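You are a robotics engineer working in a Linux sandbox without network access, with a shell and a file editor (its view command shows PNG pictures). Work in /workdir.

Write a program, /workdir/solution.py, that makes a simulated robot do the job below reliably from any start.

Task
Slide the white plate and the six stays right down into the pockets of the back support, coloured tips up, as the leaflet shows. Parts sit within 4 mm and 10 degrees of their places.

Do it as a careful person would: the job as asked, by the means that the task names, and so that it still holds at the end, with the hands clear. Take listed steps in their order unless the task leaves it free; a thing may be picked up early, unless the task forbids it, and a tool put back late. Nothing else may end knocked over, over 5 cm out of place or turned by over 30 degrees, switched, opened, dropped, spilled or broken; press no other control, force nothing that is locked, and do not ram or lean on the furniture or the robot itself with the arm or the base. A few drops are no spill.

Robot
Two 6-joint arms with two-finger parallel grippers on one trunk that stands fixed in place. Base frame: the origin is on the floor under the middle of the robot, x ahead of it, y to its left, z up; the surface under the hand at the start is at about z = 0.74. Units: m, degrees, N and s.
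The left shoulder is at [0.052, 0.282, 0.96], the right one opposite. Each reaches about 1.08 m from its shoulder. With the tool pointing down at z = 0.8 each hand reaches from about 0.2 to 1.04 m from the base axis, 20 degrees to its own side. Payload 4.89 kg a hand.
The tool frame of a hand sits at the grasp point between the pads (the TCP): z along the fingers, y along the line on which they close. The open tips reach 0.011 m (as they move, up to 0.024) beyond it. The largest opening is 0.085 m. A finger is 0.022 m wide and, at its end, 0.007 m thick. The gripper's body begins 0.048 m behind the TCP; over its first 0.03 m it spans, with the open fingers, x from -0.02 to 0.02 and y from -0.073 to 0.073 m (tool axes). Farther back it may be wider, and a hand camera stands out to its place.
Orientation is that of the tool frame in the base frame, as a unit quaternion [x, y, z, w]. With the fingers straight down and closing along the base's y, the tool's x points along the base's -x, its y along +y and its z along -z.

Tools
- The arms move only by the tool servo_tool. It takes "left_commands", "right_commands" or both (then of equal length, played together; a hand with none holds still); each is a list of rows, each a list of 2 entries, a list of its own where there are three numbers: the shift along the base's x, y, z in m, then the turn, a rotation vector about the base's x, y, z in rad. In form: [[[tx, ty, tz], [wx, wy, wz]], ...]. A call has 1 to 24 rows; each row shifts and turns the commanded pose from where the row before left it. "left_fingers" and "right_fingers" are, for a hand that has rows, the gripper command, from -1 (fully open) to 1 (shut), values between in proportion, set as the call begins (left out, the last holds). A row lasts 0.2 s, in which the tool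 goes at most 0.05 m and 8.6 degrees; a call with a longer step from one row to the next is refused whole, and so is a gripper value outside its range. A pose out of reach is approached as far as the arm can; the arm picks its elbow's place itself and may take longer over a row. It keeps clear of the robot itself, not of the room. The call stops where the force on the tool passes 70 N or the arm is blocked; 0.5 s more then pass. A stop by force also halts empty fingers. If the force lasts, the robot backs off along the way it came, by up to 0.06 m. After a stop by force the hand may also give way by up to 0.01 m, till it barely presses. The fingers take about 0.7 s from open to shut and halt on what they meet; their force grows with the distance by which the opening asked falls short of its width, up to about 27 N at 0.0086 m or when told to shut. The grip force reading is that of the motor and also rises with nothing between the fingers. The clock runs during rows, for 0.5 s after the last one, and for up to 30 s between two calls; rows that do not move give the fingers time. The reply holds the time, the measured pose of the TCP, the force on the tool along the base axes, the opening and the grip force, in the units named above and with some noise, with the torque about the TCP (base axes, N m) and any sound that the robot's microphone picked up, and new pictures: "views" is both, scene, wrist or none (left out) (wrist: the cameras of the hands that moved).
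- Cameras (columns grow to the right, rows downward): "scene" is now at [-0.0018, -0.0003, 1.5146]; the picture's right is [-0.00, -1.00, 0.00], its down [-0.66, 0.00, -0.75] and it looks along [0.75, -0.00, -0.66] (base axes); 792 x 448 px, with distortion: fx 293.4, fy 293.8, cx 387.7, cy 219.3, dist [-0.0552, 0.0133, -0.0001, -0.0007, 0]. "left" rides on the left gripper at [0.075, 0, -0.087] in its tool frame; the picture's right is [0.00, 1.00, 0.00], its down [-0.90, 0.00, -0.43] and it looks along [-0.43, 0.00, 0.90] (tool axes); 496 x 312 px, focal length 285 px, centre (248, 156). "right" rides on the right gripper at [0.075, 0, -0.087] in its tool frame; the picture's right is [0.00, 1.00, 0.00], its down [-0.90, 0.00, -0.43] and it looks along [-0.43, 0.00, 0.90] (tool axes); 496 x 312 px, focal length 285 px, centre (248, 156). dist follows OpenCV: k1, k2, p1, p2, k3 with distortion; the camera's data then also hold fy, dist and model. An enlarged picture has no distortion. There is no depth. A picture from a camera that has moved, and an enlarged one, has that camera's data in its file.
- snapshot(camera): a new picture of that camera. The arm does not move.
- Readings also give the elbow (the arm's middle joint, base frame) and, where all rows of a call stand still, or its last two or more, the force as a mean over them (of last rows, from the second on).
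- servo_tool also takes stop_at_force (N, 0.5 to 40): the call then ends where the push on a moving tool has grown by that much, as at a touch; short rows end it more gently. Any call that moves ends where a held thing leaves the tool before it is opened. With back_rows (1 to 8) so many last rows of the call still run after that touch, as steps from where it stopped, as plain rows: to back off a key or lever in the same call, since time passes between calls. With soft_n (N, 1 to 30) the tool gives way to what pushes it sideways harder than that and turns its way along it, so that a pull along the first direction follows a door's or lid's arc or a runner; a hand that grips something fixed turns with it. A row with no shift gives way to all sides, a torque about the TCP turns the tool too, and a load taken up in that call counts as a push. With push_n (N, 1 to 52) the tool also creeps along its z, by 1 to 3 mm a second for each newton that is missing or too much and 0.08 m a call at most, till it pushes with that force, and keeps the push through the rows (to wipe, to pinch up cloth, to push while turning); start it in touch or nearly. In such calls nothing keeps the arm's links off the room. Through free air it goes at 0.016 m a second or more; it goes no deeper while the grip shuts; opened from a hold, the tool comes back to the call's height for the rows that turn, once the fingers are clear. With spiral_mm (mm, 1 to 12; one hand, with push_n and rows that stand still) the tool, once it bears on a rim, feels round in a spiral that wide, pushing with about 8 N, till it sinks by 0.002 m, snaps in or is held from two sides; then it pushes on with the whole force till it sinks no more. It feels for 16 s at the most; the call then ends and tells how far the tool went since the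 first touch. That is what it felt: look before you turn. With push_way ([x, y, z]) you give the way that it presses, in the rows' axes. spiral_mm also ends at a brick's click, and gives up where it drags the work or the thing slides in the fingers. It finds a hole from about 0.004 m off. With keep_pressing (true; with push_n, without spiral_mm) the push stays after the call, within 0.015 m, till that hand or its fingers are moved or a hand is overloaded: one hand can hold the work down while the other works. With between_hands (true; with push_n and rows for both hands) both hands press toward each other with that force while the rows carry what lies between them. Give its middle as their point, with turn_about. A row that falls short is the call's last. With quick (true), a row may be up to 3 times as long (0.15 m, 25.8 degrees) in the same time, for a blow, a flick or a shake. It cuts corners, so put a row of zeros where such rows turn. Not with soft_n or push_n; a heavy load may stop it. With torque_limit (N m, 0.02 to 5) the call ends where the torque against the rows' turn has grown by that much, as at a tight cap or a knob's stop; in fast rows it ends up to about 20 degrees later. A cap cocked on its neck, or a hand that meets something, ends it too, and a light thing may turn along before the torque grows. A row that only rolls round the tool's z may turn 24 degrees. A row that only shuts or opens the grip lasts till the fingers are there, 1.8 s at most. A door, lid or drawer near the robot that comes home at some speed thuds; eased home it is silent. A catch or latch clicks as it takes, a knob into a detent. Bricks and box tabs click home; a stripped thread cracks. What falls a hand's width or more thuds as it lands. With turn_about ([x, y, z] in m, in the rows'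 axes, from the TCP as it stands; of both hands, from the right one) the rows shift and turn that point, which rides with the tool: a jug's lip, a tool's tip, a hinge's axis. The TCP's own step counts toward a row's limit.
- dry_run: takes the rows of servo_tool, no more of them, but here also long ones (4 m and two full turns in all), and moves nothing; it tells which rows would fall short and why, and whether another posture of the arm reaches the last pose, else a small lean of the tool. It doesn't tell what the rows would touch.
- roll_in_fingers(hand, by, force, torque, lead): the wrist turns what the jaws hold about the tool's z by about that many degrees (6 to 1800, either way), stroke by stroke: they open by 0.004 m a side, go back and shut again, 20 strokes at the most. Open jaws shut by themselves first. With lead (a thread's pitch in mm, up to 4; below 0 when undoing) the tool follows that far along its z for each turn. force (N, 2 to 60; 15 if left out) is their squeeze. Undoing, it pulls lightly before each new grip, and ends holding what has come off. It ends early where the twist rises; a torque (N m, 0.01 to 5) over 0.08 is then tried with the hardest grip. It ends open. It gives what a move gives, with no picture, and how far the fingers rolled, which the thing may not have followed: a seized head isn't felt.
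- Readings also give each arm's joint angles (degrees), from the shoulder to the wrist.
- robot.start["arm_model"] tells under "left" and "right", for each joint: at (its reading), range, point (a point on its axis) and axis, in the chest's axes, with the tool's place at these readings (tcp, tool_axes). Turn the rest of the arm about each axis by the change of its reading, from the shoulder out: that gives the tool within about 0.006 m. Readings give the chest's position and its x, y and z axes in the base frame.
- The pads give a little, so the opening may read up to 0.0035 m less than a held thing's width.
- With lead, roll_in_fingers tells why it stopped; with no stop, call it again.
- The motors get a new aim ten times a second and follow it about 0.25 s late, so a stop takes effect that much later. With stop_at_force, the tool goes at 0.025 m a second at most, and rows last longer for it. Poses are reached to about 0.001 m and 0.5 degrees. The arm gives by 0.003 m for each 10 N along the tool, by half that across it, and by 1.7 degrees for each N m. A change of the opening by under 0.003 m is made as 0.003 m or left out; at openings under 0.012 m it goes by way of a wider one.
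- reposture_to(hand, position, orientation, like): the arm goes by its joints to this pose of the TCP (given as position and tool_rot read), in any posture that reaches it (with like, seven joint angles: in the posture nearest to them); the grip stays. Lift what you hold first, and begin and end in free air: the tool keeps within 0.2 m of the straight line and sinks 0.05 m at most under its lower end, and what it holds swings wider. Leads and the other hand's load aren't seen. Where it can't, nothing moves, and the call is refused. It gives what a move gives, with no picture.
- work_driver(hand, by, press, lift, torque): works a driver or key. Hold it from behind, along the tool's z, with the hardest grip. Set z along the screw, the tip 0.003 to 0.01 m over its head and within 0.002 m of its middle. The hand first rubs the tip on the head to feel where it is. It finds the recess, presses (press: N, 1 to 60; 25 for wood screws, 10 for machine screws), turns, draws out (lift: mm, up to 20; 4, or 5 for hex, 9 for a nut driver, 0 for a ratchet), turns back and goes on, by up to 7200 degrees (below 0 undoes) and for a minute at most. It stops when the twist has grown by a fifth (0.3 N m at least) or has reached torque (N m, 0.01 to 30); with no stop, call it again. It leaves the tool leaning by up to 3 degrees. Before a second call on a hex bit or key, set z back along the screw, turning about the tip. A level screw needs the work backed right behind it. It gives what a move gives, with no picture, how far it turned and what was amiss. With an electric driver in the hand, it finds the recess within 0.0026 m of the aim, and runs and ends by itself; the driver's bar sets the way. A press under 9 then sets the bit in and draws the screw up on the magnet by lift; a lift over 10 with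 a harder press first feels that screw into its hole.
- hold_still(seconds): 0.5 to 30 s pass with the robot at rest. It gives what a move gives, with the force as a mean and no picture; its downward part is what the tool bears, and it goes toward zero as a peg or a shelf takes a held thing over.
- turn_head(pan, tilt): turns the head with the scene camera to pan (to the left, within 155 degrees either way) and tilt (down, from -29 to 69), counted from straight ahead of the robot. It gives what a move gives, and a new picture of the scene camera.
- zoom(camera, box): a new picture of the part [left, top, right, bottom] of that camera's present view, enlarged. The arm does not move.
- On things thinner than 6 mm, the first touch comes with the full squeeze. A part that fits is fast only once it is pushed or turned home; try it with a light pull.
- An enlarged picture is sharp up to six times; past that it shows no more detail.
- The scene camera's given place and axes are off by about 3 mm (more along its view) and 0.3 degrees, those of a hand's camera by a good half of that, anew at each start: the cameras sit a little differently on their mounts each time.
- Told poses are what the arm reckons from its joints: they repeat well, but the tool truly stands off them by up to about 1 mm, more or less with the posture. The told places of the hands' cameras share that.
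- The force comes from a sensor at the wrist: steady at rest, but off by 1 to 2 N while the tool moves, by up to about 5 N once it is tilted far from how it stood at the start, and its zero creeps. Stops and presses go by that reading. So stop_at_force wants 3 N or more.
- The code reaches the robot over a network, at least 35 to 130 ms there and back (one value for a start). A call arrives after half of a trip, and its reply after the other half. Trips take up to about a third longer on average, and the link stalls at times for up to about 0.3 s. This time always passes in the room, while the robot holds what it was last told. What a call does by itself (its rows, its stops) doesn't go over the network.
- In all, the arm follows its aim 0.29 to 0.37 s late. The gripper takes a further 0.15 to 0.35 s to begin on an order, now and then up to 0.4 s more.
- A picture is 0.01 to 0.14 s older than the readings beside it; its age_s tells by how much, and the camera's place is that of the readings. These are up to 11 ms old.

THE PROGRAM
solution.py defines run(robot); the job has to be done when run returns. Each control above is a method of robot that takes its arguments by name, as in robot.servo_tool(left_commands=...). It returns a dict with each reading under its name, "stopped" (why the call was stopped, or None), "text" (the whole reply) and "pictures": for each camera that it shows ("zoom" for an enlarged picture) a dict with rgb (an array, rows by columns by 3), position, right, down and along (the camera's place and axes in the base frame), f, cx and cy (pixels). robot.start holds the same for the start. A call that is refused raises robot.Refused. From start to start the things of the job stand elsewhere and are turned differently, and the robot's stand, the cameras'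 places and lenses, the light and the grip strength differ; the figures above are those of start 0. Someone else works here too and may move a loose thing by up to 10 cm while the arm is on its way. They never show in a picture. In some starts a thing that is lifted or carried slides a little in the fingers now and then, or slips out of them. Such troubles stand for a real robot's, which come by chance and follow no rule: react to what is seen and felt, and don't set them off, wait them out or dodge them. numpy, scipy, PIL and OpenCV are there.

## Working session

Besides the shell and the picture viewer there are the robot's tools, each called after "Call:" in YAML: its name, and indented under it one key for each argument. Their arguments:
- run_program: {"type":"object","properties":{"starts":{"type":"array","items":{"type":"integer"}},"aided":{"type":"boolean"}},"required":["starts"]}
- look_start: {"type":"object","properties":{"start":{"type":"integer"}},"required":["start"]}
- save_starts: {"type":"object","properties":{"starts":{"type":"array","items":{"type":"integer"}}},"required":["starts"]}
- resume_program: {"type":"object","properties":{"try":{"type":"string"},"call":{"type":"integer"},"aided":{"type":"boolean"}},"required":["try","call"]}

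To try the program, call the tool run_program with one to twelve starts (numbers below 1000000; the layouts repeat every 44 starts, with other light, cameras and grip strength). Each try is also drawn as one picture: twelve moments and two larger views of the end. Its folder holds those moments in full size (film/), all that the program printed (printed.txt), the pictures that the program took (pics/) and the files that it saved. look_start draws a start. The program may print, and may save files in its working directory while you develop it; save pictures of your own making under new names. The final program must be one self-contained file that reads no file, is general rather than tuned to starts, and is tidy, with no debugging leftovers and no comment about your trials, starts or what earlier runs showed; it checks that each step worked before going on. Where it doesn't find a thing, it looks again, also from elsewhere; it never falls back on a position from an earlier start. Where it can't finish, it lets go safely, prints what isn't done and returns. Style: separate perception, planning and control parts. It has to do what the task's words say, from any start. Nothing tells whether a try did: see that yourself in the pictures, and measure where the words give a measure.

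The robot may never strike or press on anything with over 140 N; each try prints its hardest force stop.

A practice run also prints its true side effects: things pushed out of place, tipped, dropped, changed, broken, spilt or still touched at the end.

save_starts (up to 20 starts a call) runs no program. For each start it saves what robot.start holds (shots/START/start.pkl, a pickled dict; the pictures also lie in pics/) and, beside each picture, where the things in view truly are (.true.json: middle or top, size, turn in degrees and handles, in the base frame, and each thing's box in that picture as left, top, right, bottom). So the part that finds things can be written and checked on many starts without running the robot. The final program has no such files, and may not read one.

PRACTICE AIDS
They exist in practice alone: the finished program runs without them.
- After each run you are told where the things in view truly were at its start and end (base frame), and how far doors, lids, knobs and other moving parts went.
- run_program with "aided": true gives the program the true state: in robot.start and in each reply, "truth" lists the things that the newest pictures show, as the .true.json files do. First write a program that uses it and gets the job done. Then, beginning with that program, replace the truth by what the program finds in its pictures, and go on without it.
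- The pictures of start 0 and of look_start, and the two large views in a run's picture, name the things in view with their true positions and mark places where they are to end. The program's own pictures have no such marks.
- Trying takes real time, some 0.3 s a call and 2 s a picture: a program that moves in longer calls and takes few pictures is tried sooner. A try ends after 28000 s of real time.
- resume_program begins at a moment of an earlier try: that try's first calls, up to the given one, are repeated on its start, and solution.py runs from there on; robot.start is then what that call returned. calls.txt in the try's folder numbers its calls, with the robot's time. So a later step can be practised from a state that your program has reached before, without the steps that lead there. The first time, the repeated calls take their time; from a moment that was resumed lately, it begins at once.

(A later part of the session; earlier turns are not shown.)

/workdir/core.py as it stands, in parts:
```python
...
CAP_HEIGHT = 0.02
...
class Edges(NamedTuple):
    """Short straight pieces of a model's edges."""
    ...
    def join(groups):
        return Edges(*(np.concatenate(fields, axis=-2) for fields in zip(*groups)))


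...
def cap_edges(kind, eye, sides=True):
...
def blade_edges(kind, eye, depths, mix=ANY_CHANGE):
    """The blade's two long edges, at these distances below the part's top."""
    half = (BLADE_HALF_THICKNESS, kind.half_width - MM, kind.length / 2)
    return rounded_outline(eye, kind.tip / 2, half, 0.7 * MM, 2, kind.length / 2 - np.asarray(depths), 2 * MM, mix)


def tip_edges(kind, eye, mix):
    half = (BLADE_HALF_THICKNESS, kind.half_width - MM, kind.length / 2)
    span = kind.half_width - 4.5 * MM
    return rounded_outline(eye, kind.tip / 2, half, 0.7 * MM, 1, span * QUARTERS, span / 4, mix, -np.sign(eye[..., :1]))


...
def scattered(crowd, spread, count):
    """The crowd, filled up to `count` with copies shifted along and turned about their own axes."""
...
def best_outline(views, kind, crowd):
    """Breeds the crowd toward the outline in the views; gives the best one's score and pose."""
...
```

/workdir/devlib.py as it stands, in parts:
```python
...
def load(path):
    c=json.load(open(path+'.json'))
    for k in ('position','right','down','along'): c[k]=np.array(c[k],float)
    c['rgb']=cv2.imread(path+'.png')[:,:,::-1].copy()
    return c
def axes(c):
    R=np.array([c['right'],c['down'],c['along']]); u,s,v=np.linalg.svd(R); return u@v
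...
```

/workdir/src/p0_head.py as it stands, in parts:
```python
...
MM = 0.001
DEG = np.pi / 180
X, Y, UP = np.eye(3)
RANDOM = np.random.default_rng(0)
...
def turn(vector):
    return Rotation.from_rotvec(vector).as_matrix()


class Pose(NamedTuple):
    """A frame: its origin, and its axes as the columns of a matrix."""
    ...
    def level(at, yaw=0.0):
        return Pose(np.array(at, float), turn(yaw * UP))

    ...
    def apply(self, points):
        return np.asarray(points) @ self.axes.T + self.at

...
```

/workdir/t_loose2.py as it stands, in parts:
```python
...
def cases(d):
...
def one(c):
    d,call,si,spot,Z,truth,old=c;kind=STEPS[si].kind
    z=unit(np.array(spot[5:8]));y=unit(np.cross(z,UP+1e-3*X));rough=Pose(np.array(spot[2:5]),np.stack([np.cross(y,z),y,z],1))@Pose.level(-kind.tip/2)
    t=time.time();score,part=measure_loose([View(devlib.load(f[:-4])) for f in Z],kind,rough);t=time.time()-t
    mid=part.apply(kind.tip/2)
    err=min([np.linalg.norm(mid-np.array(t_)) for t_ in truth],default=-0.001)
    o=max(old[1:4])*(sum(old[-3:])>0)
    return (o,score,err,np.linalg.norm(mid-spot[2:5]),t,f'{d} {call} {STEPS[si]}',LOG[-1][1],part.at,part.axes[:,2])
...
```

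View /workdir/v/old.png

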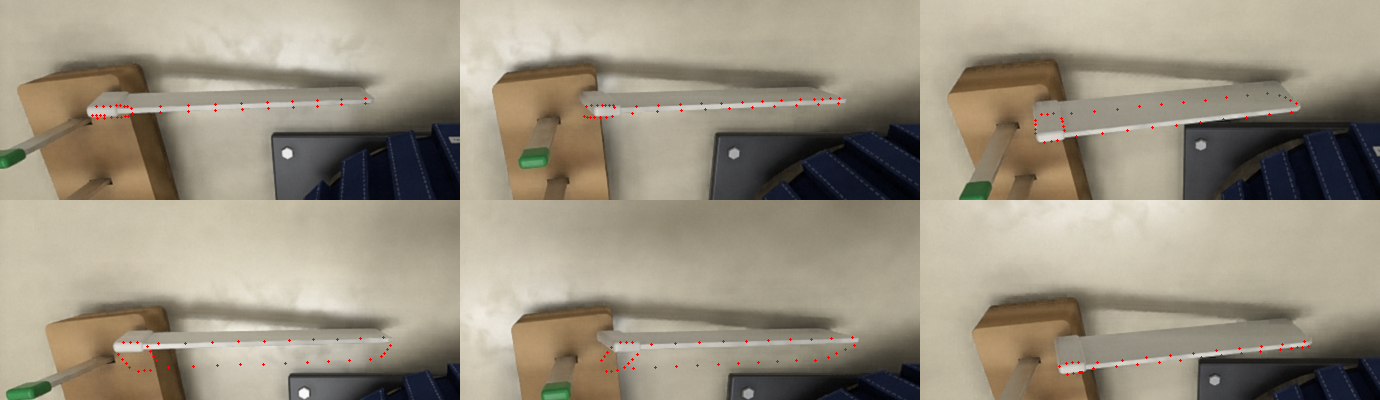

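```bash
cd /workdir && cat > t_mix.py <<'E'
from t_loose2 import *
import t_loose2
def setmix(mix):
    def pe(kind, eye):
        depths = np.linspace(CAP_HEIGHT + 0.008, kind.length - 0.008, 10)
        return Edges.join([cap_edges(kind, eye), tip_edges(kind, eye, mix), blade_edges(kind, eye, depths, mix)])
    core.part_edges=pe
MIX=[(0,0,1),(-1,0,1.7),(-2,0,2.6)]
def job(c):
    out=[]
    for m in MIX:
        setmix(m);r=one(c);out.append((r[1],r[2]))
    return r[5],out
if __name__=='__main__':
    from multiprocessing import Pool
    C=[c for d in sorted(glob.glob('runs/02[6-9]*')+glob.glob('runs/03[01]*')) for c in cases(d) if c[2]==0]
    C=[c for i,c in enumerate(C) if not c[0].startswith('030_start2') or i%3==0]
    for T in ((79,82,86),(90,93,96),(100,103,106),(110,113,116),(120,123,126),(68,72,75)):
        Z=[f'runs/032_start51/pics/{t:03d}_zoom.png' for t in T]
        c=devlib.tri([(devlib.load(f[:-4]),(248,156)) for f in Z])
        C.append(('032_51',T[0],0,[0,0,*c,0,-1,0.2],Z,[[0.63,-0.078,0.789]],[0]*13))
    print(len(C))
    for n,o in Pool(2).map(job,C,1): print(n[:-12],*[f'| {s:.2f} {e*1000:4.0f}' for s,e in o])
E
time python t_mix.py
```

```text
64
026_start18 56 | 0.56    4 | 0.57    4 | 0.52   11
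026_start18 80 | 0.53    5 | 0.57    3 | 0.51   16
026_start18 89 | 0.53    8 | 0.49   11 | 0.52    7
026_start18 113 | 0.51   10 | 0.50   15 | 0.54    4
026_start18 137 | 0.51    5 | 0.50   14 | 0.51   12
026_start18 161 | 0.51   11 | 0.50   10 | 0.54    4
026_start18 170 | 0.51   14 | 0.52    8 | 0.54    5
026_start3 57 | 0.62    2 | 0.61    3 | 0.61    3
026_start7 57 | 0.64    2 | 0.63    2 | 0.65    2
026_start7 118 | 0.68    3 | 0.66    2 | 0.67    3
026_start7 177 | 0.26  840 | 0.29  828 | 0.30  831
026_start7 187 | 0.31 1185 | 0.28 1178 | 0.28 1203
026_start7 197 | 0.34 1015 | 0.32 1012 | 0.29 1009
026_start7 206 | 0.21 1087 | 0.23 1071 | 0.22 1076
026_start7 270 | 0.27  999 | 0.27 1000 | 0.26 1002
027_start7 57 | 0.68    3 | 0.67    3 | 0.68    3
027_start7 111 | 0.69    2 | 0.68    2 | 0.68    2
028_start11 56 | 0.62    4 | 0.61    4 | 0.63    4
028_start13 61 | 0.63    2 | 0.58    2 | 0.53    2
028_start13 100 | 0.62    1 | 0.62    1 | 0.64    1
028_start17 57 | 0.61    2 | 0.62    1 | 0.64    2
028_start17 110 | 0.64    2 | 0.64    2 | 0.66    2
028_start7 57 | 0.45    7 | 0.43    8 | 0.47    5
028_start7 66 | 0.62    2 | 0.60    2 | 0.58    2
029_start11 56 | 0.49   13 | 0.51   13 | 0.64    3
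029_start11 65 | 0.50   13 | 0.43    8 | 0.55   13
029_start11 74 | 0.48    3 | 0.46    4 | 0.40   13
029_start11 83 | 0.27  211 | 0.25  210 | 0.23  168
029_start11 120 | 0.50   15 | 0.50   13 | 0.53   13
029_start11 129 | 0.53    6 | 0.51   13 | 0.63    6
029_start11 138 | 0.42    9 | 0.50    3 | 0.47    6
029_start11 147 | 0.41   11 | 0.19  169 | 0.18  149
029_start11 184 | 0.62    5 | 0.52   13 | 0.54   13
029_start11 218 | 0.63    6 | 0.62    3 | 0.65    3
029_start11 289 | 0.58    5 | 0.58    5 | 0.61    5
029_start13 56 | 0.62    2 | 0.62    2 | 0.64    2
029_start13 90 | 0.63    2 | 0.62    2 | 0.64    2
029_start17 56 | 0.63    2 | 0.60    2 | 0.59    2
029_start17 90 | 0.67    2 | 0.65    2 | 0.64    3
029_start17 123 | 0.67    2 | 0.65    2 | 0.64    2
029_start17 157 | 0.64    2 | 0.64    2 | 0.67    1
029_start7 70 | 0.74    1 | 0.62    2 | 0.42    3
030_start16 93 | 0.48    6 | 0.32   52 | 0.34   52
030_start16 102 | 0.56   20 | 0.52   20 | 0.52   23
030_start16 199 | 0.22  354 | 0.25  357 | 0.23  424
030_start16 208 | 0.65    2 | 0.64    2 | 0.64    2
030_start2 81 | 0.34   94 | 0.35   19 | 0.30  146
030_start2 143 | 0.42    3 | 0.42    4 | 0.42    4
030_start2 205 | 0.33   96 | 0.30   79 | 0.43    5
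030_start2 267 | 0.58    2 | 0.58    2 | 0.59    3
030_start2 329 | 0.49    5 | 0.53    4 | 0.47   19
030_start2 356 | 0.42    6 | 0.44    5 | 0.36   60
031_start12 63 | 0.56    1 | 0.45   27 | 0.54    9
031_start12 111 | 0.25  145 | 0.25  159 | 0.42   17
031_start12 120 | 0.29  266 | 0.26  308 | 0.24  313
031_start12 129 | 0.19  322 | 0.24  332 | 0.23  324
031_start12 138 | 0.66    3 | 0.55    2 | 0.66    2
031_start2 63 | 0.66    2 | 0.64    3 | 0.65    2
032_51 79 | 0.49    7 | 0.44    6 | 0.50    7
032_51 90 | 0.43   12 | 0.47    4 | 0.44   14
032_51 100 | 0.28   90 | 0.27   39 | 0.27   57
032_51 110 | 0.49   12 | 0.47    5 | 0.45    8
032_51 120 | 0.30   42 | 0.40   35 | 0.41   35
032_51 68 | 0.29  397 | 0.26  394 | 0.22  395
real	5m9.202s
user	9m47.823s
sys	0m21.043s
```

```bash
cd /workdir && cat > t_mix2.py <<'E'
from t_loose2 import *
import t_loose2
old_merit=core.edge_merit;old_measure=core.measure_loose
def merit(k):
    def f(change,mix):
        mag=np.linalg.norm(change,axis=-1)/np.sqrt(3)
        r=np.where(mix.any(-1),np.maximum((change*mix).sum(-1),k*mag),mag)
        return r/(np.abs(r)+15)
    return f
def measure(views,kind,rough):
    score,part=old_measure(views,kind,rough)
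    n=2000;edge=np.zeros((n,3));edge[:,1]=RANDOM.choice([-1,1],n)*kind.half_width
    t=turn(RANDOM.uniform(-np.pi,np.pi,(n,1))*UP)
    mid=part@Pose.level(kind.tip/2)
    crowd=Pose(mid.apply(edge-(t@edge[...,None])[...,0]),mid.axes@t)
    s,p=best_outline(views,kind,scattered(crowd,[3*MM,3*MM,5*MM,2*DEG,2*DEG,5*DEG],6000))
    return (s,p) if s>score and score>0 else (score,part)
t_loose2.measure_loose=measure
def job(c):
    out=[]
    for m in (old_merit,merit(0.4)):
        core.edge_merit=m;r=one(c);out.append((r[1],r[2]))
    return r[5],out
if __name__=='__main__':
    from multiprocessing import Pool
    C=[c for d in sorted(glob.glob('runs/02[6-9]*')+glob.glob('runs/03[01]*')) for c in cases(d) if c[2]==0]
    C=[c for i,c in enumerate(C) if (not c[0].startswith('030_start2') or i%3==0) and max(c[6][1:4])<0.6]
    for T in ((79,82,86),(90,93,96),(100,103,106),(110,113,116),(120,123,126),(68,72,75)):
        Z=[f'runs/032_start51/pics/{t:03d}_zoom.png' for t in T]
        c=devlib.tri([(devlib.load(f[:-4]),(248,156)) for f in Z])
        C.append(('032_51',T[0],0,[0,0,*c,0,-1,0.2],Z,[[0.63,-0.078,0.789]],[0]*13))
    print(len(C))
    for n,o in Pool(2).map(job,C,1): print(n[:-12],*[f'| {s:.2f} {e*1000:4.0f}' for s,e in o])
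E
time python t_mix2.py
```

```text
42
026_start18 56 | 0.57    3 | 0.39   78
026_start18 80 | 0.56    3 | 0.60    3
026_start18 89 | 0.53    6 | 0.60    4
026_start18 113 | 0.51   10 | 0.53    7
026_start18 137 | 0.51   13 | 0.59    2
026_start18 161 | 0.51   11 | 0.51   11
026_start3 57 | 0.62    2 | 0.62    3
026_start7 177 | 0.27  846 | 0.27  859
026_start7 187 | 0.27 1146 | 0.42 1194
026_start7 197 | 0.38 1050 | 0.39 1012
026_start7 206 | 0.27 1123 | 0.33 1099
026_start7 270 | 0.28 1002 | 0.26  993
028_start7 57 | 0.40   26 | 0.47    4
029_start11 56 | 0.49   13 | 0.51   13
029_start11 65 | 0.36  122 | 0.38  129
029_start11 74 | 0.47    4 | 0.48    3
029_start11 83 | 0.29  206 | 0.38  197
029_start11 120 | 0.49   13 | 0.51   14
029_start11 129 | 0.50   16 | 0.51   12
029_start11 138 | 0.52    3 | 0.51   21
029_start11 147 | 0.38   16 | 0.45  128
029_start11 184 | 0.64    5 | 0.52   13
030_start16 93 | 0.40   32 | 0.45   30
030_start16 102 | 0.66    2 | 0.59    4
030_start16 199 | 0.23  331 | 0.29  326
030_start2 81 | 0.34   95 | 0.43    3
030_start2 143 | 0.36   17 | 0.35   78
030_start2 205 | 0.42    5 | 0.31   94
030_start2 267 | 0.58    2 | 0.58    2
030_start2 329 | 0.54    4 | 0.54    3
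030_start2 356 | 0.34   77 | 0.32   96
031_start12 63 | 0.52    9 | 0.56    4
031_start12 111 | 0.27  131 | 0.34  126
031_start12 120 | 0.24  288 | 0.35  307
031_start12 129 | 0.30  320 | 0.33  315
031_start12 138 | 0.66    2 | 0.66    2
032_51 79 | 0.48   11 | 0.52    2
032_51 90 | 0.43   25 | 0.46   12
032_51 100 | 0.34   46 | 0.37   35
032_51 110 | 0.49   12 | 0.45  100
032_51 120 | 0.38   57 | 0.34   62
032_51 68 | 0.29  395 | 0.36  353
real	2m37.879s
user	5m1.032s
sys	0m10.359s
```

```bash
cd /workdir && cmp solution.py runs/032_start47/solution.py && echo same && cp solution.py good_v2.py
```

```text
same
```

Call:
run_program:
  starts: [20,21,22,23,24,25,26,27,28,29,30,31]

```text
start 20: the program ran to its end; ended at 403 s after 312 calls; force stops 0; side effects: none; picture: runs/033_start20/film.png
truly, at the start (base frame, m): lumbar plate middle [0.919, 0.389, 0.849], turned -112.0 degrees; red tipped stay middle [0.823, 0.427, 0.842], turned -112.0 degrees; red tipped stay middle [0.866, -0.237, 0.842], turned -122.0 degrees; yellow tipped stay middle [0.775, 0.446, 0.829], turned -112.0 degrees; yellow tipped stay middle [0.822, -0.21, 0.829], turned -122.0 degrees; green tipped stay middle [0.778, -0.182, 0.815], turned -122.0 degrees; green tipped stay middle [0.872, 0.408, 0.815], turned -112.0 degrees; short stay holder middle [0.824, -0.211, 0.762], turned -122.0 degrees; long stay holder middle [0.849, 0.417, 0.762], turned -112.0 degrees
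truly, at the end (base frame, m): lumbar plate middle [0.71, 0.1, 0.871], turned -89.0 degrees; red tipped stay middle [0.718, 0.153, 0.868], turned -105.0 degrees; red tipped stay middle [0.717, 0.047, 0.868], turned -75.0 degrees; yellow tipped stay middle [0.732, 0.189, 0.865], turned -118.0 degrees; yellow tipped stay middle [0.732, 0.009, 0.865], turned -62.0 degrees; green tipped stay middle [0.757, -0.023, 0.863], turned -47.0 degrees; green tipped stay middle [0.757, 0.222, 0.862], turned -135.0 degrees
The plate and all six stays are right down in their pockets.

start 21: the program ran to its end; ended at 395 s after 312 calls; force stops 0; side effects: none; picture: runs/033_start21/film.png
truly, at the start (base frame, m): lumbar plate middle [0.84, 0.336, 0.849], turned -90.0 degrees; red tipped stay middle [0.736, 0.335, 0.842], turned -90.0 degrees; red tipped stay middle [0.747, -0.174, 0.842], turned -74.0 degrees; yellow tipped stay middle [0.685, 0.335, 0.829], turned -90.0 degrees; yellow tipped stay middle [0.697, -0.189, 0.829], turned -74.0 degrees; green tipped stay middle [0.647, -0.203, 0.815], turned -74.0 degrees; green tipped stay middle [0.789, 0.336, 0.815], turned -90.0 degrees; long stay holder middle [0.765, 0.335, 0.762], turned -90.0 degrees
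truly, at the end (base frame, m): lumbar plate middle [0.66, 0.1, 0.871], turned -90.0 degrees; red tipped stay middle [0.667, 0.154, 0.868], turned -104.0 degrees; red tipped stay middle [0.668, 0.046, 0.868], turned -75.0 degrees; yellow tipped stay middle [0.682, 0.19, 0.865], turned -118.0 degrees; yellow tipped stay middle [0.682, 0.011, 0.865], turned -62.0 degrees; green tipped stay middle [0.706, -0.022, 0.862], turned -46.0 degrees; green tipped stay middle [0.707, 0.222, 0.862], turned -136.0 degrees
The plate and all six stays are right down in their pockets.

start 22: the program ran to its end; ended at 403 s after 312 calls; force stops 0; side effects: none; picture: runs/033_start22/film.png
truly, at the start (base frame, m): lumbar plate middle [0.845, 0.454, 0.849], turned -58.0 degrees; red tipped stay middle [0.757, 0.399, 0.842], turned -58.0 degrees; red tipped stay middle [0.762, -0.133, 0.842], turned -82.0 degrees; yellow tipped stay middle [0.713, 0.372, 0.829], turned -58.0 degrees; yellow tipped stay middle [0.711, -0.14, 0.829], turned -82.0 degrees; green tipped stay middle [0.659, -0.146, 0.815], turned -82.0 degrees; green tipped stay middle [0.802, 0.427, 0.815], turned -58.0 degrees; long stay holder middle [0.781, 0.415, 0.762], turned -58.0 degrees
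truly, at the end (base frame, m): lumbar plate middle [0.71, 0.1, 0.871], turned -90.0 degrees; red tipped stay middle [0.717, 0.152, 0.868], turned -105.0 degrees; red tipped stay middle [0.717, 0.047, 0.868], turned -75.0 degrees; yellow tipped stay middle [0.732, 0.189, 0.865], turned -118.0 degrees; yellow tipped stay middle [0.732, 0.01, 0.865], turned -63.0 degrees; green tipped stay middle [0.757, -0.022, 0.862], turned -44.0 degrees; green tipped stay middle [0.756, 0.223, 0.863], turned -136.0 degrees
The plate and all six stays are right down in their pockets.

start 23: the program ran to its end; ended at 391 s after 312 calls; force stops 0; side effects: none; picture: runs/033_start23/film.png
truly, at the start (base frame, m): lumbar plate middle [0.818, 0.271, 0.849], turned -94.0 degrees; red tipped stay middle [0.715, 0.278, 0.842], turned -94.0 degrees; red tipped stay middle [0.752, -0.267, 0.842], turned -111.0 degrees; yellow tipped stay middle [0.663, 0.281, 0.829], turned -94.0 degrees; yellow tipped stay middle [0.703, -0.249, 0.829], turned -111.0 degrees; green tipped stay middle [0.655, -0.23, 0.815], turned -111.0 degrees; green tipped stay middle [0.768, 0.275, 0.815], turned -94.0 degrees; long stay holder middle [0.744, 0.276, 0.762], turned -94.0 degrees; short stay holder middle [0.706, -0.249, 0.762], turned -111.0 degrees
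truly, at the end (base frame, m): lumbar plate middle [0.66, 0.0, 0.871], turned -91.0 degrees; red tipped stay middle [0.667, 0.052, 0.868], turned -105.0 degrees; red tipped stay middle [0.667, -0.054, 0.868], turned -73.0 degrees; yellow tipped stay middle [0.682, 0.089, 0.865], turned -118.0 degrees; yellow tipped stay middle [0.682, -0.09, 0.865], turned -62.0 degrees; green tipped stay middle [0.706, -0.123, 0.863], turned -44.0 degrees; green tipped stay middle [0.706, 0.122, 0.863], turned -136.0 degrees
The plate and all six stays are right down in their pockets.

start 24: the program ran to its end; ended at 378 s after 314 calls; force stops 0; side effects: none; picture: runs/033_start24/film.png
truly, at the start (base frame, m): lumbar plate middle [0.927, 0.412, 0.849], turned -112.0 degrees; red tipped stay middle [0.831, 0.452, 0.842], turned -112.0 degrees; red tipped stay middle [0.838, -0.145, 0.842], turned -121.0 degrees; yellow tipped stay middle [0.784, 0.471, 0.829], turned -112.0 degrees; yellow tipped stay middle [0.794, -0.119, 0.829], turned -121.0 degrees; green tipped stay middle [0.75, -0.092, 0.815], turned -121.0 degrees; green tipped stay middle [0.88, 0.432, 0.815], turned -112.0 degrees; short stay holder middle [0.796, -0.12, 0.762], turned -121.0 degrees
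truly, at the end (base frame, m): lumbar plate middle [0.76, 0.149, 0.871], turned -90.0 degrees; red tipped stay middle [0.767, 0.203, 0.868], turned -105.0 degrees; red tipped stay middle [0.767, 0.096, 0.868], turned -75.0 degrees; yellow tipped stay middle [0.782, 0.239, 0.865], turned -117.0 degrees; yellow tipped stay middle [0.781, 0.06, 0.865], turned -60.0 degrees; green tipped stay middle [0.806, 0.027, 0.862], turned -44.0 degrees; green tipped stay middle [0.807, 0.272, 0.863], turned -136.0 degrees
The plate and all six stays are right down in their pockets.

start 25: the program ran to its end; ended at 392 s after 340 calls; force stops 0; side effects: none; picture: runs/033_start25/film.png
truly, at the start (base frame, m): lumbar plate middle [0.864, 0.366, 0.849], turned -91.0 degrees; red tipped stay middle [0.76, 0.369, 0.842], turned -91.0 degrees; red tipped stay middle [0.725, -0.219, 0.842], turned -103.0 degrees; yellow tipped stay middle [0.709, 0.37, 0.829], turned -91.0 degrees; yellow tipped stay middle [0.675, -0.208, 0.829], turned -103.0 degrees; green tipped stay middle [0.624, -0.197, 0.815], turned -103.0 degrees; green tipped stay middle [0.813, 0.368, 0.815], turned -91.0 degrees; short stay holder middle [0.677, -0.209, 0.762], turned -103.0 degrees
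truly, at the end (base frame, m): lumbar plate middle [0.659, 0.05, 0.871], turned -90.0 degrees; red tipped stay middle [0.668, 0.103, 0.868], turned -106.0 degrees; red tipped stay middle [0.666, -0.003, 0.868], turned -75.0 degrees; yellow tipped stay middle [0.682, 0.14, 0.865], turned -118.0 degrees; yellow tipped stay middle [0.682, -0.04, 0.865], turned -62.0 degrees; green tipped stay middle [0.706, -0.073, 0.863], turned -44.0 degrees; green tipped stay middle [0.707, 0.173, 0.863], turned -136.0 degrees
The plate and all six stays are right down in their pockets.

start 26: the program ran to its end; ended at 362 s after 312 calls; force stops 0; side effects: none; picture: runs/033_start26/film.png
truly, at the start (base frame, m): lumbar plate middle [0.784, 0.32, 0.849], turned -80.0 degrees; red tipped stay middle [0.681, 0.302, 0.842], turned -80.0 degrees; red tipped stay middle [0.806, -0.266, 0.842], turned -123.0 degrees; yellow tipped stay middle [0.631, 0.293, 0.829], turned -80.0 degrees; yellow tipped stay middle [0.762, -0.238, 0.829], turned -123.0 degrees; green tipped stay middle [0.719, -0.21, 0.815], turned -123.0 degrees; green tipped stay middle [0.734, 0.311, 0.815], turned -80.0 degrees; short stay holder middle [0.764, -0.239, 0.762], turned -123.0 degrees; long stay holder middle [0.71, 0.307, 0.762], turned -80.0 degrees
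truly, at the end (base frame, m): lumbar plate middle [0.66, 0.05, 0.871], turned -91.0 degrees; red tipped stay middle [0.667, 0.104, 0.868], turned -106.0 degrees; red tipped stay middle [0.667, -0.004, 0.868], turned -75.0 degrees; yellow tipped stay middle [0.682, 0.139, 0.865], turned -118.0 degrees; yellow tipped stay middle [0.682, -0.04, 0.865], turned -62.0 degrees; green tipped stay middle [0.707, -0.073, 0.863], turned -44.0 degrees; green tipped stay middle [0.706, 0.173, 0.863], turned -135.0 degrees
The plate and all six stays are right down in their pockets.

start 27: the program ran to its end; ended at 366 s after 312 calls; force stops 0; side effects: none; picture: runs/033_start27/film.png
truly, at the start (base frame, m): lumbar plate middle [0.876, 0.35, 0.849], turned -91.0 degrees; red tipped stay middle [0.773, 0.352, 0.842], turned -91.0 degrees; red tipped stay middle [0.842, -0.283, 0.842], turned -124.0 degrees; yellow tipped stay middle [0.721, 0.353, 0.829], turned -91.0 degrees; yellow tipped stay middle [0.799, -0.254, 0.829], turned -124.0 degrees; green tipped stay middle [0.756, -0.225, 0.815], turned -124.0 degrees; green tipped stay middle [0.826, 0.351, 0.815], turned -91.0 degrees
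truly, at the end (base frame, m): lumbar plate middle [0.66, 0.049, 0.871], turned -90.0 degrees; red tipped stay middle [0.667, 0.102, 0.868], turned -105.0 degrees; red tipped stay middle [0.667, -0.004, 0.868], turned -75.0 degrees; yellow tipped stay middle [0.682, 0.139, 0.865], turned -118.0 degrees; yellow tipped stay middle [0.682, -0.04, 0.865], turned -60.0 degrees; green tipped stay middle [0.706, -0.073, 0.863], turned -45.0 degrees; green tipped stay middle [0.706, 0.172, 0.863], turned -136.0 degrees
The plate and all six stays are right down in their pockets.

start 28: the program ran to its end; ended at 377 s after 320 calls; force stops 0; side effects: none; picture: runs/033_start28/film.png
truly, at the start (base frame, m): lumbar plate middle [0.767, 0.33, 0.849], turned -76.0 degrees; red tipped stay middle [0.666, 0.304, 0.842], turned -76.0 degrees; red tipped stay middle [0.817, -0.341, 0.842], turned -128.0 degrees; yellow tipped stay middle [0.616, 0.291, 0.829], turned -76.0 degrees; yellow tipped stay middle [0.777, -0.309, 0.829], turned -128.0 degrees; green tipped stay middle [0.736, -0.277, 0.815], turned -128.0 degrees; green tipped stay middle [0.717, 0.317, 0.815], turned -76.0 degrees
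truly, at the end (base frame, m): lumbar plate middle [0.66, 0.0, 0.871], turned -91.0 degrees; red tipped stay middle [0.667, 0.053, 0.868], turned -105.0 degrees; red tipped stay middle [0.667, -0.054, 0.868], turned -75.0 degrees; yellow tipped stay middle [0.681, 0.09, 0.865], turned -119.0 degrees; yellow tipped stay middle [0.682, -0.09, 0.865], turned -62.0 degrees; green tipped stay middle [0.706, -0.123, 0.863], turned -44.0 degrees; green tipped stay middle [0.707, 0.122, 0.863], turned -136.0 degrees
The plate and all six stays are right down in their pockets.

start 29: the program ran to its end; ended at 373 s after 313 calls; force stops 0; side effects: none; picture: runs/033_start29/film.png
truly, at the start (base frame, m): lumbar plate middle [0.84, 0.309, 0.849], turned -81.0 degrees; red tipped stay middle [0.738, 0.292, 0.842], turned -81.0 degrees; red tipped stay middle [0.68, -0.232, 0.842], turned -81.0 degrees; yellow tipped stay middle [0.687, 0.284, 0.829], turned -81.0 degrees; yellow tipped stay middle [0.63, -0.239, 0.829], turned -81.0 degrees; green tipped stay middle [0.579, -0.247, 0.815], turned -81.0 degrees; green tipped stay middle [0.79, 0.301, 0.815], turned -81.0 degrees; short stay holder middle [0.632, -0.239, 0.762], turned -81.0 degrees
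truly, at the end (base frame, m): lumbar plate middle [0.66, 0.05, 0.871], turned -90.0 degrees; red tipped stay middle [0.666, 0.103, 0.868], turned -106.0 degrees; red tipped stay middle [0.667, -0.004, 0.868], turned -76.0 degrees; yellow tipped stay middle [0.682, 0.139, 0.865], turned -118.0 degrees; yellow tipped stay middle [0.682, -0.04, 0.865], turned -62.0 degrees; green tipped stay middle [0.706, -0.072, 0.862], turned -44.0 degrees; green tipped stay middle [0.707, 0.172, 0.862], turned -136.0 degrees
The plate and all six stays are right down in their pockets.

start 30: the program ran to its end; ended at 378 s after 320 calls; force stops 0; side effects: none; picture: runs/033_start30/film.png
truly, at the start (base frame, m): lumbar plate middle [0.888, 0.333, 0.849], turned -103.0 degrees; red tipped stay middle [0.787, 0.357, 0.842], turned -103.0 degrees; red tipped stay middle [0.857, -0.133, 0.842], turned -80.0 degrees; yellow tipped stay middle [0.737, 0.369, 0.829], turned -103.0 degrees; yellow tipped stay middle [0.807, -0.142, 0.829], turned -80.0 degrees; green tipped stay middle [0.756, -0.15, 0.815], turned -80.0 degrees; green tipped stay middle [0.838, 0.345, 0.815], turned -103.0 degrees
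truly, at the end (base frame, m): lumbar plate middle [0.659, 0.1, 0.871], turned -90.0 degrees; red tipped stay middle [0.666, 0.154, 0.868], turned -105.0 degrees; red tipped stay middle [0.667, 0.047, 0.868], turned -75.0 degrees; yellow tipped stay middle [0.681, 0.19, 0.865], turned -119.0 degrees; yellow tipped stay middle [0.681, 0.011, 0.865], turned -65.0 degrees; green tipped stay middle [0.707, -0.023, 0.863], turned -45.0 degrees; green tipped stay middle [0.707, 0.223, 0.862], turned -136.0 degrees
The plate and all six stays are right down in their pockets.

start 31: the program ran to its end; ended at 391 s after 312 calls; force stops 0; side effects: none; picture: runs/033_start31/film.png
truly, at the start (base frame, m): lumbar plate middle [0.859, 0.454, 0.849], turned -94.0 degrees; red tipped stay middle [0.755, 0.461, 0.842], turned -94.0 degrees; red tipped stay middle [0.731, -0.167, 0.842], turned -99.0 degrees; yellow tipped stay middle [0.704, 0.465, 0.829], turned -94.0 degrees; yellow tipped stay middle [0.68, -0.159, 0.829], turned -99.0 degrees; green tipped stay middle [0.629, -0.15, 0.815], turned -99.0 degrees; green tipped stay middle [0.808, 0.458, 0.815], turned -94.0 degrees; long stay holder middle [0.784, 0.459, 0.762], turned -94.0 degrees; short stay holder middle [0.682, -0.159, 0.762], turned -99.0 degrees
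truly, at the end (base frame, m): lumbar plate middle [0.66, 0.15, 0.871], turned -90.0 degrees; red tipped stay middle [0.668, 0.203, 0.868], turned -105.0 degrees; red tipped stay middle [0.667, 0.096, 0.868], turned -75.0 degrees; yellow tipped stay middle [0.683, 0.24, 0.865], turned -118.0 degrees; yellow tipped stay middle [0.682, 0.06, 0.865], turned -61.0 degrees; green tipped stay middle [0.707, 0.027, 0.863], turned -44.0 degrees; green tipped stay middle [0.706, 0.272, 0.863], turned -136.0 degrees
The plate and all six stays are right down in their pockets.
```

```bash
cd /workdir && cmp solution.py good_v2.py && echo same; wc -l solution.py; ls runs | tail -22; grep -nE "open\(|pickle|imwrite|truth|np\.save|np\.load" solution.py
```

```text
same
1651 solution.py
031_start12
031_start19
031_start2
031_start5
032_start47
032_start51
032_start53
032_start54
032_start61
032_start63
033_start20
033_start21
033_start22
033_start23
033_start24
033_start25
033_start26
033_start27
033_start28
033_start29
033_start30
033_start31
```

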